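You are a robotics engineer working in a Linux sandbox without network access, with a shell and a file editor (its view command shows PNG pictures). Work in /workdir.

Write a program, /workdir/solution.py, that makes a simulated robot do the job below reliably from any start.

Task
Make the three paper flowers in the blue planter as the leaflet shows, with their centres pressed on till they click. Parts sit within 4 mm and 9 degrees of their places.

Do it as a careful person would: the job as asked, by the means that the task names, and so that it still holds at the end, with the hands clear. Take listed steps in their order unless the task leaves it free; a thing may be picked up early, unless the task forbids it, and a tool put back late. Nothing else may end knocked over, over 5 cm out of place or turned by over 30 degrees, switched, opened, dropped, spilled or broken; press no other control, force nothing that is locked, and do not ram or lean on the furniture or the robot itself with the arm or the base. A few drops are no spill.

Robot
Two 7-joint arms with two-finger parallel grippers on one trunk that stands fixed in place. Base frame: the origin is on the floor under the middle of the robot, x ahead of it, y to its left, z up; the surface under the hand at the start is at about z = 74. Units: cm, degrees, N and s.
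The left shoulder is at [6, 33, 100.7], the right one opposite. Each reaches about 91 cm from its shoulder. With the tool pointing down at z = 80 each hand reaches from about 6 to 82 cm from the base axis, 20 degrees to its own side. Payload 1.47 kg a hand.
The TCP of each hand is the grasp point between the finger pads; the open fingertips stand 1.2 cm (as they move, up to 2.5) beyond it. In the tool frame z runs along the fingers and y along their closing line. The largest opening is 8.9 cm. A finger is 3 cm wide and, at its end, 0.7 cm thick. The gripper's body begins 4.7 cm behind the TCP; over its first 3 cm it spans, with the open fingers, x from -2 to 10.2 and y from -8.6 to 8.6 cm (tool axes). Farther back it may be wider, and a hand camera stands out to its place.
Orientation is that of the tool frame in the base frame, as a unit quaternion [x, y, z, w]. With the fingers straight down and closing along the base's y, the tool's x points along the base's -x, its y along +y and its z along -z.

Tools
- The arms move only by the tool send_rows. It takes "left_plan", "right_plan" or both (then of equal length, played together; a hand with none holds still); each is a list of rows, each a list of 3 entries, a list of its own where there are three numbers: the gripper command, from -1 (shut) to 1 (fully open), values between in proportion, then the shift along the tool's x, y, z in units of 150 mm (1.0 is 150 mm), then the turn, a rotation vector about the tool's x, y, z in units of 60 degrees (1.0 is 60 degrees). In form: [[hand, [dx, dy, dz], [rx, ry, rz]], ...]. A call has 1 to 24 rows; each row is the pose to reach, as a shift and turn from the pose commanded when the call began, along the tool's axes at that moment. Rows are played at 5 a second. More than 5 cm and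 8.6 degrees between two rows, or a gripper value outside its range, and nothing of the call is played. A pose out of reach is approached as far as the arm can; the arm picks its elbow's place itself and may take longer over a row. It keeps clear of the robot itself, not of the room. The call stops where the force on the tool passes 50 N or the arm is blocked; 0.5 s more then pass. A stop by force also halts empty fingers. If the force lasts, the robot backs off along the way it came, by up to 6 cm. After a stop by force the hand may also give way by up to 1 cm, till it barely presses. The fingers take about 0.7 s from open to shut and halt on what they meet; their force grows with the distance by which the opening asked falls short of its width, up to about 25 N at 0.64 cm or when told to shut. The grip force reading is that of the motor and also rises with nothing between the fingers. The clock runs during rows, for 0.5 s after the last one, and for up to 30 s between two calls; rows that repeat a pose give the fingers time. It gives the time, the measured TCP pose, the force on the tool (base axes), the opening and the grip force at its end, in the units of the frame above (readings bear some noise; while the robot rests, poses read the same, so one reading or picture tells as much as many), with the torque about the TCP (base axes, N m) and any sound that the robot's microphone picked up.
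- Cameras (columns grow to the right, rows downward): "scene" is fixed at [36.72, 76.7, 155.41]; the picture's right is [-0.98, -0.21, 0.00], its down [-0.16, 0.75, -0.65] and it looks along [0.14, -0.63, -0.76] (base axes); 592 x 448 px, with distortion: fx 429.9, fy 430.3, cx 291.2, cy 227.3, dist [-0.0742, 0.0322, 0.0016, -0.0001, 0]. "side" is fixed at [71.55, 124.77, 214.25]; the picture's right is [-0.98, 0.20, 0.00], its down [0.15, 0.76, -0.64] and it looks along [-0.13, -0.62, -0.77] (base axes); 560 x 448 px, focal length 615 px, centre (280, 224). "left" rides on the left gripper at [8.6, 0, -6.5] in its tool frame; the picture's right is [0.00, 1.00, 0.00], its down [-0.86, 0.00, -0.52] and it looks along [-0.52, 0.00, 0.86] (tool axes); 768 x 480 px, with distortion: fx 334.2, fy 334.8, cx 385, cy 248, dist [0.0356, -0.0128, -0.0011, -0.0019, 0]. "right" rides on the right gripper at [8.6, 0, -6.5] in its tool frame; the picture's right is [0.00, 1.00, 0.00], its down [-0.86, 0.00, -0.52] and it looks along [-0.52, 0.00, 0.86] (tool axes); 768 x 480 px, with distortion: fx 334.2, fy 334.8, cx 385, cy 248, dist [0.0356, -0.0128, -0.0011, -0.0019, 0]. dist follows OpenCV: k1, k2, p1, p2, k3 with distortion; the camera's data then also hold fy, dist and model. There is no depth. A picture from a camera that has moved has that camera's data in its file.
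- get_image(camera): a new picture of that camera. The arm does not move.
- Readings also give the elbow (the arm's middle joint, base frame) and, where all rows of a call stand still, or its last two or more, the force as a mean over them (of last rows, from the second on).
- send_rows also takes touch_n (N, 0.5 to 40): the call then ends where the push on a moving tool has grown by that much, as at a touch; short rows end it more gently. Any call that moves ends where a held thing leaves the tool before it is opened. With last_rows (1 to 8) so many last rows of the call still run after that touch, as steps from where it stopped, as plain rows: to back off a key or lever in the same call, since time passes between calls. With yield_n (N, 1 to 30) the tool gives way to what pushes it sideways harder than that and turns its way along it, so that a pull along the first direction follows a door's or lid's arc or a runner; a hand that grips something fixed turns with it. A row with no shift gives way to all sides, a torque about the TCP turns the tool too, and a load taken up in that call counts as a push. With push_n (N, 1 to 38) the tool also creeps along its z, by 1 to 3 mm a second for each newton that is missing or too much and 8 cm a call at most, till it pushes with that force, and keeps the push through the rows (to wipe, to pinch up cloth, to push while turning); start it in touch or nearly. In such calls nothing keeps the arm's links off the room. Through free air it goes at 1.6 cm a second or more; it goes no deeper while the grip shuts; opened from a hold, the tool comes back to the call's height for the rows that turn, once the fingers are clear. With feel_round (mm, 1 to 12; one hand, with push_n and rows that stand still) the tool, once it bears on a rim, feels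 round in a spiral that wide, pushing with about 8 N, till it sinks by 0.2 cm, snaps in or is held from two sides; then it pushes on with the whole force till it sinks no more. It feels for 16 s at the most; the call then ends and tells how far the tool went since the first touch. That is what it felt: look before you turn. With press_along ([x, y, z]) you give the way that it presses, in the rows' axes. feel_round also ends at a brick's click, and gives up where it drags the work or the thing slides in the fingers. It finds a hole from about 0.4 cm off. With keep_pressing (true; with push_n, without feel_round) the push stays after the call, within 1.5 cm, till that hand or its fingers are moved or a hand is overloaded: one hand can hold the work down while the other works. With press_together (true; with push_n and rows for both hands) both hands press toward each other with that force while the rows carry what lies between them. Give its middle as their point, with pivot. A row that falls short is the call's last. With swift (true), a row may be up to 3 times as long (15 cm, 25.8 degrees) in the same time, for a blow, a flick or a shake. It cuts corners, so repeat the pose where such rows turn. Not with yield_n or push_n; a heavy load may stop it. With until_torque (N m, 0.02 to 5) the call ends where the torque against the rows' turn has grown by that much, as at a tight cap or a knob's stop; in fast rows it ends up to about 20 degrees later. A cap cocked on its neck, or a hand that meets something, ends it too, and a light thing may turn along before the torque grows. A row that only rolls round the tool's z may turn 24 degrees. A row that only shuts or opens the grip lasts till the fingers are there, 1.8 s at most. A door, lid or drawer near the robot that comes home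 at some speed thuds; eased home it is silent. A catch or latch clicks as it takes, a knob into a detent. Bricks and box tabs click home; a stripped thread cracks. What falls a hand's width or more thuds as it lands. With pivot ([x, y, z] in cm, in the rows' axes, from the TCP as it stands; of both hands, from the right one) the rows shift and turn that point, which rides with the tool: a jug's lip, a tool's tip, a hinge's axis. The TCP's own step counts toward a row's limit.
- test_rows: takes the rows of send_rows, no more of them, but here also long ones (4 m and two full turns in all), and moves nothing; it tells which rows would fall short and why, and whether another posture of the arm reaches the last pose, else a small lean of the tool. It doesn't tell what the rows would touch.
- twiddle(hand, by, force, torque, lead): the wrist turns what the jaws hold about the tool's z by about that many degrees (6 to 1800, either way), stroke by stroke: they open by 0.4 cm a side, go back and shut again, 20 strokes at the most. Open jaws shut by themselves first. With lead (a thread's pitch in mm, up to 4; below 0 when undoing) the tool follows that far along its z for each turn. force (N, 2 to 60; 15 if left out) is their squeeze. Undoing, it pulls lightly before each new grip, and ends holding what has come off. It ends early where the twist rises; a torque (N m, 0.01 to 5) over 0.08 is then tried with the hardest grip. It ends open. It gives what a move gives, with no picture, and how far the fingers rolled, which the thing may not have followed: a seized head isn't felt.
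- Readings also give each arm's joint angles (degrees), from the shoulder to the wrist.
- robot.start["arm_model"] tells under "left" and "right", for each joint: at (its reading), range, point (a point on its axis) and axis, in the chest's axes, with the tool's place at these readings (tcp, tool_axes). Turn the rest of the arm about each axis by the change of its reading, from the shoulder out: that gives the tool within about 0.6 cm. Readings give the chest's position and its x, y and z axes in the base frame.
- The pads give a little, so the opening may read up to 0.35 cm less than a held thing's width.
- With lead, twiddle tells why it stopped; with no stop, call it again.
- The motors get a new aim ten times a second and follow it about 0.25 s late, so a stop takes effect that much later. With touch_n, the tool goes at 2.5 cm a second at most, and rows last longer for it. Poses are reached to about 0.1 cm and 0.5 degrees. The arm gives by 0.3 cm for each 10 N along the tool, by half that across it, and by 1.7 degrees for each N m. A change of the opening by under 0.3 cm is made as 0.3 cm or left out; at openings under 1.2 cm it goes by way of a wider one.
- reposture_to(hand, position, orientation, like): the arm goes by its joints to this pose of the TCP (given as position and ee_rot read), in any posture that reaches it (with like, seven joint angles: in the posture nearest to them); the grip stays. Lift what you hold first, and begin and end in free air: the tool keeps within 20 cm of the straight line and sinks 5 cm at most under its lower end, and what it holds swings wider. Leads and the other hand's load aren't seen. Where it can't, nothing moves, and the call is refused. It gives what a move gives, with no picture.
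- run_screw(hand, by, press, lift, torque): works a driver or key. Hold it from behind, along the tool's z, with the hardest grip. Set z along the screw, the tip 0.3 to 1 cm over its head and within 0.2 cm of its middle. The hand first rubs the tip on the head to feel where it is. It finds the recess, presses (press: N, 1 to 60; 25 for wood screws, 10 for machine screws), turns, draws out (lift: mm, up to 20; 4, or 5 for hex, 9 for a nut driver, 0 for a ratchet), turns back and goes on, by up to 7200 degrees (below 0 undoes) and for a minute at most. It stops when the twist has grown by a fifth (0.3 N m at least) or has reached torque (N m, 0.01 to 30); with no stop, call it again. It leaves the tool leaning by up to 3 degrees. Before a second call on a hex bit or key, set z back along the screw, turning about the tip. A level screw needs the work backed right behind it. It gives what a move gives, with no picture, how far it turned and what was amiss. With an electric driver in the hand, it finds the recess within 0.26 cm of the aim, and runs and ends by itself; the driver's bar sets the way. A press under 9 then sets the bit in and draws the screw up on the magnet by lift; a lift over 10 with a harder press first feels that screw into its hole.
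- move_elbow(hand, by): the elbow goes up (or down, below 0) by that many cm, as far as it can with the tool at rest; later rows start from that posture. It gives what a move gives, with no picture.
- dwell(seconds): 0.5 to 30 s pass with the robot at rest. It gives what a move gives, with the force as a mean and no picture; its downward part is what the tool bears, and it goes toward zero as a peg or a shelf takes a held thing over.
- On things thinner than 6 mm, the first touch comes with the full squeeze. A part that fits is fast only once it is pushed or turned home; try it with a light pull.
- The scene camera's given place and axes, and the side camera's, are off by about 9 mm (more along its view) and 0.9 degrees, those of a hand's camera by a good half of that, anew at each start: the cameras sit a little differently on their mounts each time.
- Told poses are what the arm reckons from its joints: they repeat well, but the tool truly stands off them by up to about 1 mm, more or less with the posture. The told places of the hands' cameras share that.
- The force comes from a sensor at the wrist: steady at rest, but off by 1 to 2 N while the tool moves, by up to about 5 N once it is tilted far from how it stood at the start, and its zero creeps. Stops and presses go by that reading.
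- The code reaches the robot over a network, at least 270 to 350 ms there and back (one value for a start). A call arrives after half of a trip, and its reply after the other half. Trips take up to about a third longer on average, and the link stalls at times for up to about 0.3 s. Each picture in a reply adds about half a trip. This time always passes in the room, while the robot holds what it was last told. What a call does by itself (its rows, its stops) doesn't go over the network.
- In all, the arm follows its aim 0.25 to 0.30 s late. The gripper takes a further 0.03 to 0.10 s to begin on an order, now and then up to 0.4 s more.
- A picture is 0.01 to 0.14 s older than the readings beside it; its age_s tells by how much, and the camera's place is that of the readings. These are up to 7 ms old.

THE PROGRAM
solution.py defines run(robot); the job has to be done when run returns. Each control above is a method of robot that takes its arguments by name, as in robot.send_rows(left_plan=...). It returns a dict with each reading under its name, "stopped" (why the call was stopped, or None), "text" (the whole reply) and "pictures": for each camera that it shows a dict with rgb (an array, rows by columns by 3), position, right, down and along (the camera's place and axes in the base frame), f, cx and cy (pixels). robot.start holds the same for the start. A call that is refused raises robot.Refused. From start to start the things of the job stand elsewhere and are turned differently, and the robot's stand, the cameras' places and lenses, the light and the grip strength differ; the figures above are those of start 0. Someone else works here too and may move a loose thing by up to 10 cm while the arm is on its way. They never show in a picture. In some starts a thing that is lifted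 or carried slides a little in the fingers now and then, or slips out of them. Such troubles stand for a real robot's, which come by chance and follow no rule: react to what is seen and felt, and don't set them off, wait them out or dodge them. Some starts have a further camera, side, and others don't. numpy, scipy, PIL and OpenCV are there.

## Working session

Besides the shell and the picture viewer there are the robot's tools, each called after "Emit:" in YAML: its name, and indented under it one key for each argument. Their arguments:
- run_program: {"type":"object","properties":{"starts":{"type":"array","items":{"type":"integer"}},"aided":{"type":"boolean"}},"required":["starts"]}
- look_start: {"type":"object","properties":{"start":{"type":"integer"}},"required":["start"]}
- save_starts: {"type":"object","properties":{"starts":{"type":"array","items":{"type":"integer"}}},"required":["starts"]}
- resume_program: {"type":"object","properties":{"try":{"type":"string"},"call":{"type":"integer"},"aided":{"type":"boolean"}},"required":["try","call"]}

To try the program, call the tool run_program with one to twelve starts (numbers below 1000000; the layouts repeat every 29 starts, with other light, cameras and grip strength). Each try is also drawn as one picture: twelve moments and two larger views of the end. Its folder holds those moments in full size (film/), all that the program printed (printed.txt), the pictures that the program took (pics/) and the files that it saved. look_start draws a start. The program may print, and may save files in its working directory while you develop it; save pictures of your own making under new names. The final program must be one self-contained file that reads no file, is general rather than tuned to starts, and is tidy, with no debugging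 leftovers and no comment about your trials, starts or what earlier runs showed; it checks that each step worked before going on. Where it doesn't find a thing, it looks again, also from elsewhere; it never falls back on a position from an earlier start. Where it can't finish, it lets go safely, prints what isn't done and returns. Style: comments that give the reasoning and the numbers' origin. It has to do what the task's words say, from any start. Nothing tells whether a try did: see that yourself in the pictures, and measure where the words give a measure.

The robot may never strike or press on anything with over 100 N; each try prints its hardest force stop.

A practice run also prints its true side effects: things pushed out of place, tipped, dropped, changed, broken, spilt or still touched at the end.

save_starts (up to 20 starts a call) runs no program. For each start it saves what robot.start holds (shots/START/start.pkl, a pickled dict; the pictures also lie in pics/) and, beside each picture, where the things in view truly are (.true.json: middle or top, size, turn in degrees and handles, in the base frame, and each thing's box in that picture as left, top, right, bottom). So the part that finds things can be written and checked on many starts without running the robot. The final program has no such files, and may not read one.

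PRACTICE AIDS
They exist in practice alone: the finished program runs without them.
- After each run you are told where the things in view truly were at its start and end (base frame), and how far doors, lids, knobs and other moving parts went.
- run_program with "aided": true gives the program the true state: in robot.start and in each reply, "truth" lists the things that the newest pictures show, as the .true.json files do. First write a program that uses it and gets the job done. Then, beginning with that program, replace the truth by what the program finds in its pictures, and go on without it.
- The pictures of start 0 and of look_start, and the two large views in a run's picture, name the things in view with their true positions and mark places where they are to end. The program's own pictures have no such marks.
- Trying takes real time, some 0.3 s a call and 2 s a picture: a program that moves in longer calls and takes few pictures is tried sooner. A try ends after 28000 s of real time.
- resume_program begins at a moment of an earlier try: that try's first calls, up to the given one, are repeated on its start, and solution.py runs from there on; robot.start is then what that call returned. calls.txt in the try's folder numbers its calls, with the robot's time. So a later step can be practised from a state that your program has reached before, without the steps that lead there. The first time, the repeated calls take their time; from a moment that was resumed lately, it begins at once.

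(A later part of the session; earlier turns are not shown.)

```bash
cd /workdir/w; cat src/e_motion.py; sed -n 1,200p src/f_bench.py
```

```text
# ---------------------------------------------------------------- moving among things

# The rest of the hand as boxes in the tool frame, +y half: the body in three steps, the box on
# its back, the camera and the camera's stalk. Measured in the fixed cameras' pictures.
HAND = [((-2.3, 0, -8), (2.3, 5.2, -4.7)), ((-3.0, 0, -11.5), (3.0, 5.2, -8)),
        ((-3.8, 0, -16), (3.8, 5.2, -11.5)), ((-5.5, 0, -12), (-3.2, 1.8, -8)),
        ((7.2, 0, -10), (11.3, 2.2, -5.8)), ((3.5, 0, -13.5), (8.5, 1.2, -8.5))]
LINK_RADII = np.array([9.0, 8.0, 8.0, 7.0, 5.5])
ROOMY = 2.5   # clearance for moves by the joints, whose path is known only to about 1 cm


def links(pose, pivots, hinges):
    """The arm as a chain of points: shoulder, elbow, both ends of the forearm, and down the wrist."""
    forearm = hinges[4] * (hinges[4] @ (pivots[5] - pivots[3]))
    return np.vstack([pivots[0], pivots[3], pivots[5] - forearm, pivots[5], apply(pose, [(0, 0, -25), (0, 0, -19)])])


def box_distance(points, boxes):
    low, high = np.array(boxes, float).transpose(1, 0, 2)
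    outside = np.maximum(np.maximum(low - points[:, None], points[:, None] - high), 0)
    return np.sqrt((outside ** 2).sum(-1).min(initial=1e4))


def clearance(arm, pose, joints, gap, cloud, mate=None, load=None):
    """How far the arm, hand and load (kind, pose in the tool) stay from a cloud of points and the table.
    The points of mate, the flower that is being worked on, do not count against pads and load."""
    boxes = finger_boxes(gap) + HAND
    back = inverse(pose)

    def near(points):
        local = apply(back, points)
        local = local[norm(local - [1, 0, -5], axis=1) < 19]
        local[:, 1] = np.abs(local[:, 1])
        return local

    room = box_distance(near(cloud), boxes)
    if mate is not None:   # it is centred between the fingers, so less room will do
        room = min(room, box_distance(near(mate), boxes[2:]) + 0.7)
    lowest = np.array(boxes[2:], float).mean(1) @ (pose[2, :3] * [1, 0, 1]) + pose[2, 3] - np.array(
        [np.abs(pose[2, :3]) @ [(b[0] - a[0]) / 2, b[1], (b[2] - a[2]) / 2] for a, b in boxes[2:]])
    room = min(room, lowest.min() - TABLE - BOARD)
    if load:
        kind, hold = load
        local = apply(inverse(pose @ hold), cloud) - UP * kind.height / 2
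        beside = np.maximum(norm(local[:, :2], axis=1) - kind.span, 0)
        room = min(room, np.hypot(beside, np.maximum(np.abs(local[:, 2]) - kind.height / 2, 0)).min())
    chain = links(*arm.forward(joints))
    for start, end, radius in zip(chain, chain[1:], LINK_RADII):
        way, points = end - start, cloud - start
        along = np.clip(points @ way / (way @ way), 0, 1)
        room = min(room, np.sqrt(((points - along[:, None] * way) ** 2).sum(1).min()) - radius)
    return min(room, (chain[2:, 2] - LINK_RADII[1:]).min() - TABLE - BOARD)


def arm_cloud(arm, joints):
    """An arm at rest, as points that the other arm must keep clear of."""
    pose, *hinges = arm.forward(joints)
    chain = links(pose, *hinges)
    ball = lathe((0.7, -0.7), (1, 0), (0.7, 0.7))[::3]
    skin = [start + (end - start) * part + ball * radius for start, end, radius in zip(chain, chain[1:], LINK_RADII)
            for part in np.linspace(0, 1, int(norm(end - start) / 7) + 2)]
    hand = np.vstack([corners(*box) * [1, side, 1] for box in finger_boxes(arm.gap) + HAND for side in (1, -1)])
    return np.vstack(skin + [apply(pose, hand)])


class Route:
    """Plans one arm's way among fixed points, with the opening and the load that it has now."""

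    def __init__(self, arm, cloud, margin=ROOMY):
        self.arm, self.cloud, self.margin = arm, cloud, margin
        self.load = (arm.load.kind, arm.hold) if arm.load else None

    def room(self, pose, joints):
        """Clearance, counting the table and the pegs on the boards against fingertips and load too."""
        ends = apply(pose, corners(*finger_boxes(self.arm.gap)[0]) * [1, 0, 1])
        if self.load:
            ends = np.vstack([ends, apply(pose @ self.load[1], self.load[0].points)])
        return min(clearance(self.arm, pose, joints, self.arm.gap, self.cloud, load=self.load),
                   ends[:, 2].min() - TABLE - BOARD)

    def roomy(self, pose, least):
        joints = self.arm.solve(pose)
        return joints is not None and self.room(pose, joints) > least

    def ladder(self, pose, joints, retreat=False):
        """Roomy places (pose, joints, corners of the way there) on the way up from a pose. The way bends where
        the reach ends or something overhangs, towards the shoulder if it can; in a retreat it does so at once."""
        least = min(self.room(pose, joints) - 0.3, 1.0)
        inwards = heading(self.arm.shoulder - pose[:3, 3])
        bends = [np.zeros(3)] + [apply(spin(inwards + turn), (far, 0, 0))
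                                 for turn in (0, 180, 45, -45, 90, -90, 135, -135) for far in (1.5, 3)]
        bends = bends[2:3] * retreat + bends
        rungs, way, last = [], [pose], None
        for _ in range(10):
            if self.room(pose, joints) > self.margin:
                rungs.append((pose, joints, way))
            for bend in bends:
                higher = shifted(pose, 3 * UP + bend)
                solved = self.arm.solve(higher)
                if solved is not None and self.room(higher, solved) > least:
                    pose, joints, way, last = higher, solved, way[:-1 if bend is last else None] + [higher], bend
                    break
            else:
                break
        return rungs

    def leads_out(self, pose):
        """Whether there is a way up from a pose to the free air over the flowers."""
        return any(rung[0][2, 3] > TABLE + 12 for rung in self.ladder(pose, self.arm.solve(pose)))

    def free(self, start, end):
        """Whether the way by the joints is roomy, and sags less than the 5 cm that the robot allows."""
        count = int(np.abs((end[1] - start[1]) * [1, 1, 0.7, 0.8, 0.5, 0.5, 0.25]).max() / 3) + 2
        floor = min(start[0][2, 3], end[0][2, 3]) - 4
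        for part in sorted(np.arange(1, count) / count, key=lambda part: abs(part - 0.5)):
            joints = start[1] + (end[1] - start[1]) * part
            pose = self.arm.forward(joints)[0]
            if pose[2, 3] < floor or self.room(pose, joints) < self.margin:
                return False
        return True

    def straight(self, goal):
        """Whether a nearby pose can be reached on a straight line, in the posture that the arm has."""
        start, joints = self.arm.pose, self.arm.joints
        way = inverse(start) @ goal
        length, turn = norm(way[:3, 3]), norm(turn_of(way))
        if length > 22 or turn > 35:
            return False
        least = np.clip(self.room(start, joints) - 0.3, 0.3, 1.0)
        for part in np.linspace(0, 1, int(length / 1.5 + turn / 8) + 2)[1:]:
            pose, before = between(start, goal, part), joints
            joints = self.arm.solve(pose)
            if joints is None or np.abs(joints - before).max() > 30 or self.room(pose, joints) < least:
                return False
        return True

    def plan(self, goal, start=None):
        """The lowest pair of rungs, over the start (pose, joints) and over the goal, with a free way between."""
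        joints = self.arm.solve(goal)
        if joints is None:
            return None
        for retreat in (False, True):
            pairs = itertools.product(enumerate(self.ladder(*(start or (self.arm.pose, self.arm.joints)), retreat)),
                                      enumerate(self.ladder(goal, joints, retreat)))
            for (_, first), (_, last) in sorted(pairs, key=lambda pair: pair[0][0] + pair[1][0]):
                if self.free(first, last):
                    return first, last
        return None

    def follow(self, goal):
        """Go to the goal; False if there is no way."""
        if self.straight(goal):
            self.arm.move(goal)
            return True
        for _ in range(4):
            plan = self.plan(goal)
            if plan is None:
                return False
            start, end = plan
            if len(start[2]) == 1:
                self.arm.swing(*end[:2])
                for pose in end[2][-2::-1]:
                    self.arm.move(pose)
                return True
            for pose in start[2][1:]:   # then plan again, from the posture that the arm has chosen
                self.arm.move(pose)
        return False


# ---------------------------------------------------------------- the table and what is on it

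KIT = {(SHORT, "green"): 2, (TALL, "green"): 1, (LEAF, "green"): 3, (LARGE, "pink"): 2, (LARGE, "purple"): 1,
       (SMALL, "white"): 2, (SMALL, "orange"): 1, (CENTRE, "yellow"): 3}

# How far a thing may be from where it is expected: along its x, y, z, and about them.
ROUGH = np.array([1, 1, 1, 25, 25, 25.0])
LOOSE = np.array([0.5, 0.5, 0.3, 5, 5, 10.0])
STANDING = np.array([0.5, 0.5, 0.05, 0.5, 0.5, 1.0])
LEVEL = np.array([0.7, 0.7, 0.5, 0.1, 0.1, 10.0])
MISFIT = 0.3   # right poses leave a tenth or so of the silhouette unexplained, wrong ones over a third


def aimed(point, axes, sight):
    """The tool pose with these axes that has a point at this place in its camera's frame."""
    return frame(point - axes @ apply(CAMERA_IN_TOOL, sight), axes)


class Bench:
    """What is known of the table, and the means to look at it."""

    def __init__(self, robot):
        readings = dict(robot.start)
        self.arms = [Arm(robot, name, readings) for name in ("right", "left")]
        self.planter = Thing(PLANTER, "pale blue", np.eye(4))
        self.things = []
        # Until the table has been seen, the hands stay higher than a stem in its socket.
        self.room = grid(np.arange(48, 100, 3.0), np.arange(-70, 70, 3.0), [TABLE + 19]).reshape(-1, 3)

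    def other(self, arm):
        return self.arms[arm is self.arms[0]]

    def home(self, arm):
        """High in front of its own shoulder, out of the other arm's way."""
        return frame((arm.shoulder[0] + 26, arm.shoulder[1] + 2 * arm.side, TABLE + 28), leaning(180, 0))

    def cloud(self, arm, without=(), parked=True):
        """Everything that this arm must not touch, with the other arm at home or where it is now."""
        other = self.other(arm)
        return np.vstack([self.room, arm_cloud(other, other.solve(self.home(other)) if parked else other.joints)]
                         + [thing.cloud for thing in self.things if thing is not arm.load and thing not in without])

    def forget(self, thing):
        self.things.remove(thing)

    def dropped(self, arm):
        """Whether the load is gone: the fingers are told to shut, and do so only then."""
        if arm.load is None or arm.gap > 0.25:
            return False
        print(f"The {arm.load} slipped from the fingers.")
        self.forget(arm.load)
        arm.load = None
        return True

    def check_grip(self, arm):
        if self.dropped(arm):
            raise Trouble("the hand is empty")

    def park(self, arm):
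        """Take an arm home, with less room than usual rather than not at all."""
        if norm(arm.pose - self.home(arm)) > 1:
            cloud = self.cloud(arm, parked=False)
            if not any(Route(arm, cloud, margin).follow(self.home(arm)) for margin in (ROOMY, ROOMY / 2)):
                raise Trouble(f"no way home for the {arm.name} arm")

    def reach(self, arm, goal):
        """Bring an arm to a pose, by way of its home if need be; False if there is no way."""
        self.park(self.other(arm))
        route, home = Route(arm, self.cloud(arm)), self.home(arm)
        there = route.follow(goal)
        if not there and route.plan(goal, (home, arm.solve(home))):
            self.park(arm)
            there = route.follow(goal)
        self.check_grip(arm)
        return there

    def travel(self, arm, goal):
        if not self.reach(arm, goal):
            raise Trouble(f"no free way for the {arm.name} arm")

    def visit(self, arm, choices):
        """For each list of poses, take a picture from the first one that the arm can get to."""
        route, views = Route(arm, self.cloud(arm)), []
        for poses in choices:
            if any(route.roomy(pose, ROOMY) and self.reach(arm, pose) for pose in poses):
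                views.append(arm.look())
        return views

    def far_side(self, arm, point):
        """The yaw that puts the camera on the side away from the shoulder, the middle of the wrist's range."""
        return heading(point - arm.shoulder) + 180

    def overview(self, arm, shift=0):
        """Pictures straight down from 38 cm, each 85 cm wide, over this arm's half of the table.
        The last is from home: it shows the near edge, which the fingers hide in the others."""
        points = [np.array([x + shift, (y + shift) * arm.side, TABLE + 27])
                  for x, y in ((48, 8), (72, 14), (70, 38), (54, 46), (46, 30))]
        return self.visit(arm, [[frame(point + lift * UP, leaning(self.far_side(arm, point), pitch))
                                 for lift in (0, 4) for pitch in (-35, -25, -45)] for point in points] + [[self.home(arm)]])

    def circle_planter(self, arm):
        """Seven pictures of the planter's holes, with the hand turned in as different ways as it can be."""
        route, top = Route(arm, self.cloud(arm)), self.hole(0)
        poses = []
        for turn, pitch in itertools.product(range(-135, 136, 15), (-55, -30, -5)):
            axes = leaning(self.far_side(arm, top) + turn, pitch)
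            choices = (aimed(top, axes, (0, -0.2 * distance, distance)) for distance in (27, 31, 35, 39))
            poses += [(turn, pose) for pose in itertools.islice((p for p in choices if route.roomy(p, ROOMY)), 1)]
        chosen = poses[:1]
        while len(chosen) < min(7, len(poses)):
            chosen.append(max(poses, key=lambda new: min(norm(new[1][:3, :3] - old[:3, :3]) for _, old in chosen)))
        return self.visit(arm, [[pose] for _, pose in sorted(chosen, key=lambda choice: choice[0])])

    def viewpoints(self, arm, thing, axes):
        """Two tool poses with these axes from which a thing shows well from different sides; or none.
        They are 17 cm from it if there is room, as from there the least of it is hidden."""
        route, marks = Route(arm, self.cloud(arm)), apply(thing.pose, thing.kind.marks)
        options, slant = [], 0.55 if thing.kind in STEMS else 0.38   # from straight above, a stem shows little
        for distance in (17, 20, 24, 28, 33):
            for sight in circle(slant * distance, distance, 12):
                pose = aimed(marks.mean(0), axes, sight)
                view = arm.view.imagined(pose)
                shown = view.sample(view.unhidden(self.hiders(thing, view)), view.project(marks)[None]).mean()
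                if shown > 0.6 and route.roomy(pose, 1.3):
                    options.append((shown - 0.02 * distance, sight / distance, pose))
            if sum(worth > 0.9 - 0.02 * distance for worth, *_ in options) > 4:
                break
        pairs = [(a[0] + b[0] + min(norm(a[1] - b[1]), 0.7), a[2], b[2])
                 for a, b in itertools.combinations(options, 2) if norm(a[1] - b[1]) > 0.3]
        return max(pairs, key=lambda pair: pair[0], default=())[1:]

    def sightings(self, arm, thing, axes):
        """Pairs of pictures of a thing from above, each from other places. The first is taken by this arm, with
        the hand turned as it will be for the work, if that can be done: the errors of that posture then cancel."""
        yaw = heading(axes[:, 1]) - 90
        turns = (0, 35, -35, 70, -70, 120, -120, 180)
        for arm, pitches in itertools.product((arm, self.other(arm)), ((-35, -15), (-55, 5))):
            for turn, pitch in itertools.product(turns, pitches):
                poses = sorted(self.viewpoints(arm, thing, leaning(yaw + turn, pitch)), key=lambda pose: norm(pose - arm.pose))
                views = [arm.look() for pose in poses if self.reach(arm, pose)]
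                if len(views) == 2:
                    yield views
        raise Trouble(f"no place from which to look at the {thing}")

    def stereo(self, arm, thing, axes):
        return next(self.sightings(arm, thing, axes))

    def hole(self, along):
        return apply(self.planter.pose, (along, 0, PLANTER.height))

    def measure_table_colour(self, arm, views):
        points = grid(np.arange(30, 75.0), np.arange(-45, 45.0), [TABLE])[:, :, 0]
        tones = np.vstack([chroma(view.sample(view.rgb, view.project(points)))
                           [view.sample(view.unhidden(), view.project(points)) > 0] for view in views])
        middle = np.median(tones, axis=0)
        table = (norm(tones[:, :2] - middle[:2], axis=1) < 0.15) & (np.abs(tones[:, 2] - middle[2] + 0.2) < 0.4)
        arm.table_colour = np.median(tones[table], axis=0) * np.float32([1, 1, 1, 0])

    def calibrate(self, arm, views):
        """Bundle adjustment of the camera's seat and the planter's place on the holes seen from all round."""
        for _ in range(2):   # the second pass finds the holes that the first, rough seat missed
            found = [(view, along, find_hole(view, self.hole(along))) for view in views for along in HOLES]
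            found = [(view, along, view.project(point)) for view, along, point in found if point is not None]
            if len(found) < 10:
                return False
            before = self.planter.pose

            def residual(values):
                arm.mount = frame(values[:3], rotation(values[3:6]))
                arm.offset = UP * values[6]
                self.planter.pose = before @ frame((*values[7:9], 0)) @ spin(values[9])
                misses = [view.project(self.hole(along)) - pixel for view, along, pixel in found]
                return np.concatenate([*misses, values[:6] * 0.4])   # the seat is off by some 6 mm and 0.6 degrees

            result = least_squares(residual, np.zeros(10), loss="soft_l1", f_scale=0.5)
            misses = residual(result.x)[:-6]
        arm.trust(arm.look())
        return np.percentile(np.abs(misses), 85) < 0.8

    def hiders(self, thing, view):
        """The shapes (kind, pose) that may stand before a thing in a view, or be mistaken for it."""
        return [(other.shape, view.tool @ view.hold if other is view.load else other.pose)
                for other in self.things if other is not thing
                and (other is view.load or other.colour == thing.colour
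                     or other.top > thing.top + 0.4 and thing is not view.load)]

    def patches(self, thing, views, margin=0.6, cell=0.06):
        return [Patch(view, thing.shape, thing.colour, thing.pose, self.hiders(thing, view), margin, cell)
                for view in views]

    def best_patches(self, thing, views, count=4, **options):
        """The cut-outs of the views that show the thing wholly and from near."""
        views = [view for view in views if np.all(np.abs(view.project(thing.middle) - view.centre) < view.size / 2)]
        patches = self.patches(thing, views, **options)
        worth = []
        for patch in patches:
            drawn = patch.draw(thing.pose)
            weight = patch.weight + patch.hub
            seen = (patch.seen * weight * cv2.dilate(drawn, disc(0.6 / patch.cell))).sum()
            shown = min((drawn * weight).sum(), 1.3 * seen) / (drawn.sum() + 1)
```

```bash
cd /workdir/w; sed -n 201,400p src/f_bench.py; cat src/g_grasp.py
```

```text
            worth.append(shown ** 3 / norm(patch.view.camera[:3, 3] - thing.middle) * (shown > 0.4))
        return [patches[i] for i in np.argsort(worth)[::-1][:count] if worth[i] > 0]

    def make_out(self, thing, views):
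        """Find how a roughly placed part lies: flat, askew on some edge, on its side or upside down."""
        kind = thing.kind
        patches = self.best_patches(thing, views, margin=1.6, cell=0.1)
        if len(patches) < 2:
            return False
        middle = frame(thing.middle, thing.pose[:3, :3] if kind in STEMS else rotation(UP * heading(thing.pose[:, 0])))
        ways = [(turn, LEVEL if kind is CENTRE else ROUGH) for turn in ((0, 0, 0), (180, 0, 0))]
        if kind is CENTRE:   # its outline tells too little of a tilt, so it is only tried in the ways it can rest
            ways += [(turn_of(spin(yaw)[:3, :3] @ rotation([90, 0, 0])), LEVEL * [1, 1, 1, 1, 1, 3]) for yaw in range(0, 360, 60)]
        elif kind not in STEMS:
            ways += [(turn, ROUGH) for turn in [(25, 0, 0), (-25, 0, 0), (0, 25, 0), (0, -25, 0)]
                     + [(90, 0, 0), (-90, 0, 0)] * (kind is LEAF)]
        fits = [fit(patches, kind, middle @ frame(axes=rotation(turn)) @ frame(-kind.middle), spread, joint=middle)
                for turn, spread in ways]
        # Most parts stand upright, so another way of lying has to fit clearly better.
        thing.pose = min(fits, key=lambda found: found[1] * (1 if found[0][2, 2] > 0.7 else 1.15))[0]
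        return self.locate(thing, [patch.view for patch in patches])

    def refine(self, thing, views, spread, joint=None):
        """Fit a thing to these views; if it is not there, leave it as it was and return False."""
        before = thing.pose
        for margin, cell in ((1.5, 0.12), (0.6, 0.06)):
            patches = self.patches(thing, views, margin, cell)
            thing.pose = fit(patches, thing.kind, before, spread, thing.pose, joint)[0]
        thing.misfit = misfit(patches, thing.pose)
        if thing.misfit > MISFIT:
            thing.pose = before
        return thing.misfit <= MISFIT

    def locate(self, thing, views):
        """Refine the pose of a part that rests on the table."""
        spread = LEVEL if thing.kind is CENTRE else STANDING if thing.sunk else LOOSE
        return self.refine(thing, views, spread, frame(thing.middle))

    def place_planter(self, pose):
        """Set the planter level on the table at this pose, with its flowers."""
        change = frame((*pose[:2, 3], TABLE)) @ spin(heading(pose[:, 0])) @ inverse(self.planter.pose)
        for thing in [self.planter] + [thing for thing in self.things if thing.flower is not None]:
            thing.pose = rigid(change @ thing.pose)

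    def find_planter(self, views):
        """Place the planter roughly. Only blue and wood have a vote, as flowers may stand over it."""
        votes = Map(views, TABLE + PLANTER.height).votes
        blue, wood = votes[NAMES.index("blue")], votes[NAMES.index("wood")]
        for pose in Map.matches(blue / (blue + wood + 0.1), PLANTER, 0.3, 1):
            self.place_planter(pose @ spin(180 * (pose[:, 0] @ self.planter.pose[:, 0] < 0)))
            return True
        return False

    def follow_planter(self, arm):
        """See whether the planter has been moved, by the outline of its top."""
        before, views = self.planter.pose, self.circle_planter(arm)
        found = self.find_planter(views + self.overview(arm))
        for _ in range(2):   # the flowers that mask it are better placed the second time
            top = Thing(PLANTER.above(PLANTER.height), "blue", self.planter.pose)
            found = found and self.refine(top, views, STANDING * [2, 2, 1, 0.1, 0.1, 5])
            self.place_planter(top.pose)
        if found and np.abs(apply(self.planter.pose, PLANTER.points) - apply(before, PLANTER.points)).max() > 0.3:
            print("The planter has been moved.")
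            return True
        self.place_planter(before)
        return False

    def shapes(self, level=TABLE):
        """The known things that could be mistaken for a part on this level, or could hide it."""
        return [(thing.shape, thing.pose) for thing in self.things
                if all(thing is not arm.load for arm in self.arms) and (thing is not self.planter or level < thing.top)]

    def find_stems(self, views):
        """Standing stems are the thin columns that are green at every height."""
        green = np.mean([Map(views, TABLE + z, self.shapes()).share("green") for z in (4.5, 6.5, 8.5, 10.5)], axis=0)
        for pose in Map.matches(green, Kind("shaft", [circle(0.45, 0)]), 0.4, 5):
            stem = Thing(TALL, "green", shifted(pose, UP * BOARD))
            stem.sunk = SOCKET_HEIGHT
            patches = self.best_patches(stem, views, 5, margin=1.0, cell=0.1)
            if len(patches) < 2:
                continue
            fits = []
            for kind in STEMS:
                for patch in patches:
                    patch.shape = kind.above(stem.sunk)
                fits.append((*fit(patches, kind, stem.pose, STANDING), kind))
            stem.pose, _, stem.kind = min(fits, key=lambda found: found[1])
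            if self.missing(stem.kind, "green") and self.locate(stem, [patch.view for patch in patches]):
                self.things += [stem, Thing(SOCKET, "wood", frame(stem.pose[:3, 3]))]

    def find_fallen_stems(self, views):
        """A stem that lies or leans is a rod of green in space; its collar tells which end is the foot."""
        heights = TABLE + np.arange(0.6, 10, 0.6)
        maps = (Map(views, z, self.shapes(z)) for z in heights)
        blobs, count = ndimage.label([(level.share("green") > 0.7) & (level.count > 1) for level in maps], np.ones((3, 3, 3)))
        for label in np.argsort(-np.bincount(blobs.ravel())[1:])[:3] + 1:
            layer, i, j = np.nonzero(blobs == label)
            points = np.column_stack([Map.XY[i, j], heights[layer]])
            axis = np.linalg.svd(points - points.mean(0), full_matrices=False)[2][0]
            along = (points - points.mean(0)) @ axis
            middle = points.mean(0) + axis * (along.min() + along.max()) / 2
            for kind in sorted(STEMS, key=lambda kind: abs(kind.height - TIP - np.ptp(along))):
                stem = Thing(kind, "green", frame(middle, tipped(axis)) @ frame(-kind.middle))
                if np.ptp(along) > 5 and self.missing(kind, "green") and self.make_out(stem, views):
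                    self.things.append(stem)
                    break

    def missing(self, kind, colour):
        return KIT[kind, colour] - sum(thing.kind is kind and thing.colour == colour for thing in self.things)

    def find_flat_parts(self, views, floor, ground):
        """Match the parts' top views on one level. ground marks the cells that a part may lie among."""
        level = Map(views, floor + 0.8, self.shapes(floor + 0.8))
        for kind, colour in KIT:
            if kind in STEMS or not self.missing(kind, colour):
                continue
            for pose in Map.matches(level.share(colour), kind, 0.25, self.missing(kind, colour) + 3):
                around = np.abs(norm(Map.XY - pose[:2, 3], axis=-1) - kind.span - 1.5) < 1
                thing = Thing(kind, colour, shifted(pose, UP * (floor - TABLE)))
                if self.missing(kind, colour) and ground[around].mean() > 0.5 and self.make_out(thing, views):
                    self.things.append(thing)

    def find_parts(self, views):
        """Add the parts that these views show and that are not yet known."""
        if any(self.missing(kind, "green") for kind in STEMS):
            self.find_stems(views)
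        # A part lies on wood or by the planter, unlike the flowers printed on the leaflet.
        near_planter = Map.footprint(PLANTER, self.planter.pose, 5.0)
        self.find_flat_parts(views, TABLE + BOARD / 2, Map.bare(views, TABLE + BOARD / 2) | near_planter)
        if any(self.missing(*part) for part in KIT):
            self.find_flat_parts(views, self.planter.top + 0.5, near_planter)
        if any(self.missing(kind, "green") for kind in STEMS):
            self.find_fallen_stems(views)

    def map_room(self, views):
        """Carve away the space through which some view saw the table. What remains, and is no part
        of the job, is furniture or wall: the leaflet, the tin, the basket, and whatever they hide."""
        levels = np.arange(0.5, 30, 2.5)
        solid = np.array([~Map.bare(views, TABLE + z) for z in levels])
        for thing in self.things:
            solid[0] &= ~Map.footprint(thing.kind, thing.pose, 3.0 if thing is self.planter else 1.5)
        solid[0] = ndimage.binary_opening(solid[0], disc(1.5 / Map.CELL)) & (Map.XY[..., 0] > 33)
        solid[0] = ndimage.binary_closing(np.pad(solid[0], 9, "edge"), disc(2 / Map.CELL))[9:-9, 9:-9]
        columns = np.cumprod(solid, axis=0)[:, ::5, ::5] > 0
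        columns = np.concatenate([columns[:1], columns, *[columns[-1:]] * 12])   # walls go on upwards
        skin = columns & ~ndimage.binary_erosion(columns, border_value=1)
        layer, i, j = np.nonzero(skin)
        self.room = np.column_stack([Map.XY[::5, ::5][i, j], TABLE + levels[0] + 2.5 * layer])

    def survey(self):
        """Look over the table, calibrate both cameras, and find the parts and the furniture."""
        views = {arm: [arm.view] + self.overview(arm) for arm in self.arms}
        for arm in self.arms:
            self.measure_table_colour(arm, views[arm])
        for arm in self.arms[::-1]:
            for attempt in range(3):
                if self.find_planter(views[arm]):
                    views[arm] += self.circle_planter(arm)
                    if self.calibrate(arm, views[arm]):
                        break
                views[arm] = self.overview(arm, 3 * attempt - 3)
            else:
                raise Trouble(f"the {arm.name} camera does not show the planter's holes")
        self.things = [self.planter]
        views = sum(views.values(), [])
        self.find_parts(views)
        for arm in self.arms:
            if any(self.missing(*part) for part in KIT):
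                views += self.overview(arm, 5)
                self.find_parts(views)
        self.map_room(views)

    def search(self, kind, colour):
        """Look over the table for a part whose place is not known, from somewhere else each time."""
        views = []
        for shift, arm in itertools.product((0, None, 5, -5), self.arms[::-1] if kind in (*STEMS, LARGE) else self.arms):
            if not self.missing(kind, colour):
                return
            views += self.circle_planter(arm) if shift is None else self.overview(arm, shift)
            self.find_parts(views)

# ---------------------------------------------------------------- grasps

# The leaflet's steps, each with the parts for the holes in the order of HOLES.
STEPS = [[(SHORT, "green"), (SHORT, "green"), (TALL, "green")], [(LEAF, "green")] * 3,
         [(LARGE, "pink"), (LARGE, "pink"), (LARGE, "purple")],
         [(SMALL, "white"), (SMALL, "white"), (SMALL, "orange")], [(CENTRE, "yellow")] * 3]
# In the leaflet the leaves point 35 degrees left of the planter's length, and one petal of each ring along it.
YAW = {LEAF: 35.0}
# Where the hubs come to rest, over the top of the green shaft.
STACK = {LARGE: 0.0, SMALL: 1.15, CENTRE: 2.5}
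# The pads' corners go this far over a hub's foot: as low as the petals let them.
PINCH = {LEAF: 0.35, LARGE: 0.5, SMALL: 0.65, CENTRE: 0.35}
STEM_GRIP = 4.4          # below the tip, so that the pads bear on the shaft
PITCHES = (-58, 32)      # on the table, beyond these the hand's back or its camera would touch
SNUG = 0.9               # the least clearance for slow, straight moves
ASKEW = 10.0             # a part tilted by more is laid flat before it is mounted

# berth is the tool's axes at the flower, or None if the part is only to be laid down again.
Grasp = collections.namedtuple("Grasp", "cost arm yaw pitch berth")


def opening_for(kind):
    """Petals rise outwards, so the fingers get deepest on a ring if they only just pass its hub."""
    return 2 * kind.radius + (0.6 if kind.folds else 1.9 if kind in STEMS else 1.1)


def hover(kind):
    """How high over its way in a part is brought before it is looked at. A stem may have slid 4 cm on the way."""
    return 4.5 if kind in STEMS else 2.5


def waist(kind):
    """The point of a part's axis that is held."""
    return UP * (kind.height - STEM_GRIP if kind in STEMS else 0.8)


def grasp_pose(thing, yaw, pitch):
    """A standing stem is held with the middle of the pads, all else with their lowest corners."""
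    kind, axes = thing.kind, leaning(yaw, pitch)
    point = apply(thing.pose, waist(kind))
    if kind in STEMS and thing.tilt < 45:
        return frame(point - axes @ (0, 0, 0.6), axes)
    floor = max(apply(thing.pose, kind.points)[:, 2].min(), TABLE)
    if thing.tilt < 45:
        corner = 1.3 * np.clip(lean(inverse(frame(axes=axes)) @ thing.pose) / 20, -1, 1)
        pose = frame(apply(thing.pose, UP * PINCH[kind]) - axes @ (corner, 0, 2.5), axes)
        return shifted(pose, UP * max(0, floor + 0.22 - apply(pose, [(-1.5, 0, 2.5), (1.5, 0, 2.5)])[:, 2].min()))
    # A part that is to be turned over is held as far from the corner as the table allows, or else the other
    # corner would stand out below it afterwards. For that, only the top 4 mm of an upturned hub are held.
    point = apply(thing.pose, UP * 0.43) if thing.tilt > 135 else point + 0.2 * axes[:, 2]
    corner = max(-0.4, 1.5 - (point[2] - floor - 0.12) / max(np.sin(np.radians(abs(pitch))), 0.1))
    return frame(point - axes @ (corner * np.sign(pitch), 0, 2.5), axes)


def squared(kind, hold):
    """A part's pose in the tool once the jaws have centred it and set its axis square to them."""
    axis = hold[:3, 2]
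    about = np.cross(axis, axis * [1, 0, 1])
    axes = rotation(about / (norm(about) + 1e-9) * angle_between(axis, axis * [1, 0, 1])) @ hold[:3, :3]
    return frame(apply(hold, waist(kind)) * [1, 0, 1] - axes @ waist(kind), axes)


def lean(hold):
    """The pitch of the hand at which the part in it is upright."""
    return -np.degrees(np.arctan2(hold[0, 2], -hold[2, 2]))


def resting_pitch(kind, hold):
    """The pitch at which to set a part down, and how far that leaves it from upright. A part that is
    let go within 35 degrees of upright falls on its foot; else it is turned as far as the hand can."""
    if kind in STEMS:   # it would not stay standing, so it is laid flat
        return np.clip(lean(hold) - 90 * np.sign(lean(hold)), *PITCHES), 45
    left = lean(hold) - np.clip(lean(hold), *PITCHES)
    if kind is CENTRE and 35 < abs(left) < 85:   # from there it would tumble over, but on its side it stays put
        left = 85 * np.sign(left)
    return lean(hold) - left, abs(left)


def awkwardness(thing, pose, pitch):
    """How badly a grasp suits the part's shape; None if it cannot work."""
    kind, closing = thing.kind, pose[:3, 1] @ thing.pose[:3, :3]
    skew = np.degrees(np.arcsin(min(abs(closing[2]), 1)))
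    if skew > 20:
        return None
    cost = skew / 6 + 3 * sum(abs(pose[:3, 1] @ failed[:, 1]) > 0.9 for failed in thing.failed)
    if kind in (LEAF, SMALL):   # between two petals the fingers get deeper
        cost += (1 + np.cos(np.radians(kind.folds * heading(closing)))) * (1.2 if kind is LEAF else 0.5)
    best = -22 if kind in STEMS else -37 * (thing.tilt < 45)
    return cost + abs((lean(inverse(pose) @ thing.pose) if thing.tilt < 45 else pitch / 3) - best) / 12


class Planner(Bench):
    """Chooses the arm and the hand's turn for taking a part and for putting it in its place."""

    def flower(self, along):
        """What is mounted over a hole, from the stem up."""
        return sorted((thing for thing in self.things if thing.flower == along), key=lambda thing: thing.pose[2, 3])

    def seat(self, kind, along):
        """The pose of a part in the finished flower, if the stem stands upright."""
        stem = STEPS[0][HOLES.index(along)][0]
        height = 0 if kind in STEMS else COLLAR if kind is LEAF else stem.height - TIP + STACK[kind]
        return self.planter.pose @ frame((along, 0, PLANTER.height - HOLE_DEPTH + height)) @ spin(YAW.get(kind, 0))

    def way_in(self, kind, along):
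        """How far a part goes down from where it enters to its seat."""
        stem = STEPS[0][HOLES.index(along)][0]
        return HOLE_DEPTH if kind in STEMS else self.seat(stem, along)[2, 3] + stem.height - self.seat(kind, along)[2, 3]

    def strain(self, arm, poses, gap, cloud, mate=None, load=None, least=SNUG):
        """The cost of working at these poses, which grows as room, reach and the wrist's turn run out."""
        room = np.inf
        for pose in poses:
            joints = arm.solve(pose)
            if joints is None:
                return np.inf
            room = min(room, clearance(arm, pose, joints, gap, cloud, mate, load))
            if room < least:
                return np.inf
        return 1.5 * max(0, 3 - room) + (joints[6] / 110) ** 2 + max(0, 45 - joints[3]) / 20

    def berths(self, arm, thing, hold, along):
        """The ways (cost, the part's pose) in which an arm can put the part that it holds so on its seat."""
        kind, mates = thing.kind, [mate for mate in self.flower(along) if mate is not thing]
        cloud = self.cloud(arm, [thing, *mates] + [self.planter] * (kind in STEMS))
        mate = np.vstack([mate.cloud for mate in mates] + [self.planter.cloud])
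        for turn in np.arange(0, 360, 360 / (kind.folds or 18)):
            seat = self.seat(kind, along) @ spin(turn)
            poses = [shifted(seat, UP * rise) @ inverse(hold) for rise in np.linspace(0, self.way_in(kind, along) + hover(kind) + 0.5, 3)]
            cost = self.strain(arm, poses, opening_for(kind), cloud, mate, (kind, hold))
            if cost < np.inf:
                yield cost, seat

    def mates(self, thing):
        """The points of a part, and of the flower that it is on."""
        return np.vstack([mate.cloud for mate in (self.flower(thing.flower) if thing.flower is not None else [thing])])

    def headroom(self, thing, pose):
        """How far the tool must rise from a grasp for its fingertips to pass 3 cm over the part or its flower."""
        return self.mates(thing)[:, 2].max() + 3.0 - apply(pose, (0, 0, 2.5))[2]

    def grasps(self, thing, arms=None, least=SNUG):
        """The grasps (cost, arm, yaw, pitch) that leave this much room and have a way out, cheapest first."""
        kind, found, routes = thing.kind, [], {}
        pitches = ((PITCHES[0], -45, -30, 0, 15, PITCHES[1]) if thing.tilt > 45
                   else (-30, -20, -8) if kind in STEMS else (-55, -46, -38, -25, -8, 15))
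        mate = self.mates(thing)
        for arm in arms or self.arms:
            cloud = self.cloud(arm, self.flower(thing.flower) if thing.flower is not None else [thing])
            routes[arm] = Route(arm, cloud)
            for yaw, pitch in itertools.product(range(0, 360, 15), pitches):
                pose = grasp_pose(thing, yaw, pitch)
                cost = awkwardness(thing, pose, pitch)
                if cost is not None:
                    over = shifted(pose, UP * self.headroom(thing, pose))
                    cost += self.strain(arm, [pose, over], opening_for(kind), cloud, mate, least=least)
                    found += [(cost, arm, yaw, pitch, over)] * bool(cost < np.inf)
        for *grasp, over in sorted(found, key=lambda grasp: grasp[0]):
            if routes[grasp[1]].leads_out(over):
                yield grasp

    def cramped(self, thing):
        """Whether a loose part lies so near the planter that the flowers will be in the way of taking it."""
        if thing.kind in STEMS or norm(self.planter.cloud[:, :2] - thing.middle[:2], axis=1).min() > 12:
            return False
        now = self.things
        self.things = [other for other in now if other.kind not in STEMS]
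        self.things += [Thing(kind, colour, self.seat(kind, along)) for step in STEPS[:3] for along, (kind, colour) in zip(HOLES, step)]
        cramped = next(self.grasps(thing, least=1.6), None) is None
        self.things = now
        return cramped

    def ready(self, thing):
        """Whether a part lies so that it can be held well enough for mounting."""
        if thing.kind is CENTRE:   # one that is askew shows it by resting neither on the table nor on a board
            return thing.tilt < ASKEW and abs(abs(thing.pose[2, 3] - TABLE - BOARD / 2) - BOARD / 2) < 0.22
        return thing.kind in STEMS or thing.tilt < ASKEW

    def choose(self, thing, along, arms=None, least=SNUG):
        """The best grasp: one in which the part can go to its seat, or else one in which it can be laid down
        better; or None. As a last resort it may be with either arm, and with half the room."""
        best, detour = Grasp(np.inf, None, 0, 0, None), 8.0
        for cost, arm, yaw, pitch in self.grasps(thing, arms, least):
            if cost >= best.cost:
                break
            hold = squared(thing.kind, inverse(grasp_pose(thing, yaw, pitch)) @ thing.pose)
            options = [(detour + resting_pitch(thing.kind, hold)[1] / 3, None)] * (not thing.sunk)
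            if along is not None and self.ready(thing) and (thing.kind in STEMS or -50 < lean(hold) < -20):
                options += [(more, (seat @ inverse(hold))[:3, :3]) for more, seat in self.berths(arm, thing, hold, along)]
            for more, berth in options:
                if cost + more < best.cost:
                    best = Grasp(cost + more, arm, yaw, pitch, berth)
        if best.arm is None and (arms or least == SNUG):
            return self.choose(thing, along, None, SNUG if arms else SNUG / 2)
        return best if best.arm else None

    def obstacle(self, thing):
        """A loose neighbour that can be taken, and without which this part could be taken too; or None."""
        now = self.things
        for other in now:
            if other is not thing and other.kind.bore and other.flower is None \
                    and norm(other.middle - thing.middle) < other.kind.span + thing.kind.height / 2 + 6:
                self.things = [rest for rest in now if rest is not other]
                helps = next(self.grasps(thing), None)
                self.things = now
                if helps and self.choose(other, None):
                    return other
        return None

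    def dragging(self, thing):
        """The arm, the pose of its shut fingertips on top of a part, and the shift that draws it into the open."""
        top = apply(thing.pose, waist(thing.kind))
        top[2] += thing.kind.radius if 45 < thing.tilt < 135 else thing.kind.height / 2
        others = np.vstack([self.room] + [other.cloud for other in self.things if other is not thing])
        others = others[others[:, 2] < top[2] + 5, :2]
        shift = max(circle(6, 0, 16), key=lambda shift: sum(
            min(norm(others - (top + shift * part)[:2], axis=1).min(), 9) for part in (0.3, 0.6, 1)))
        options = []
        for arm, yaw, (pitch, roll) in itertools.product(self.arms, range(0, 360, 20), ((0, 0), (-40, 0), (0, 38), (0, -38))):
            axes = leaning(yaw, pitch) @ rotation([roll, 0, 0])
            tip = -np.sign(np.round(axes[2], 3)) * (1.3, 0.6, 0) + UP * fingertip(0)   # the end that is lowest
            pose = frame(top - axes @ tip, axes)
            poses = [pose, shifted(pose, 1.5 * UP), shifted(pose, shift), shifted(pose, shift + 4 * UP)]
            options.append((self.strain(arm, poses, 0, self.cloud(arm, [thing]), least=0.3), arm, pose))
        cost, arm, pose = min(options, key=lambda option: option[0])
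        if cost == np.inf:
            raise Trouble(f"no way to get at the {thing}")
        return arm, pose, shift

    def clearing(self, arm):
        """The tool pose at which to lay the load down: on the bare strip of table before the boards,
        which both arms reach from all sides, and as far from other things as may be."""
        thing, hold = arm.load, arm.hold
        pitch = resting_pitch(thing.kind, hold)[0]
        ends = np.vstack([apply(hold, thing.kind.points), corners(*finger_boxes(arm.gap)[0])])
        cloud, options = self.cloud(arm), []
        for spot in grid([35.0, 38.0], np.arange(-24, 25, 4.0), [TABLE]).reshape(-1, 3):
            free = norm(cloud[cloud[:, 2] < TABLE + 20, :2] - spot[:2], axis=1).min()
            for yaw in range(0, 360, 30) if free > max(thing.kind.span, thing.kind.height / 3) + 2 else ():
                axes = leaning(yaw, pitch)
                pose = frame(spot - axes @ apply(hold, thing.kind.middle) * [1, 1, 0] - (ends @ axes[2]).min() * UP, axes)
                cost = self.strain(arm, [pose, shifted(pose, 6 * UP)], opening_for(thing.kind), cloud, load=(thing.kind, hold))
                if thing.kind in STEMS:   # with its tip towards this arm's side, the same arm can take it to stand it up
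                    cost += 6 * (1 - arm.side * (axes @ hold[:3, 2])[1])
                options.append((cost + max(0, 14 - free) + abs(spot[1]) / 15 + norm(spot - thing.middle) / 20, pose))
        cost, pose = min(options, key=lambda option: option[0], default=(np.inf, None))
        if cost == np.inf:
            raise Trouble(f"no room to lay down the {thing}")
        return pose
```

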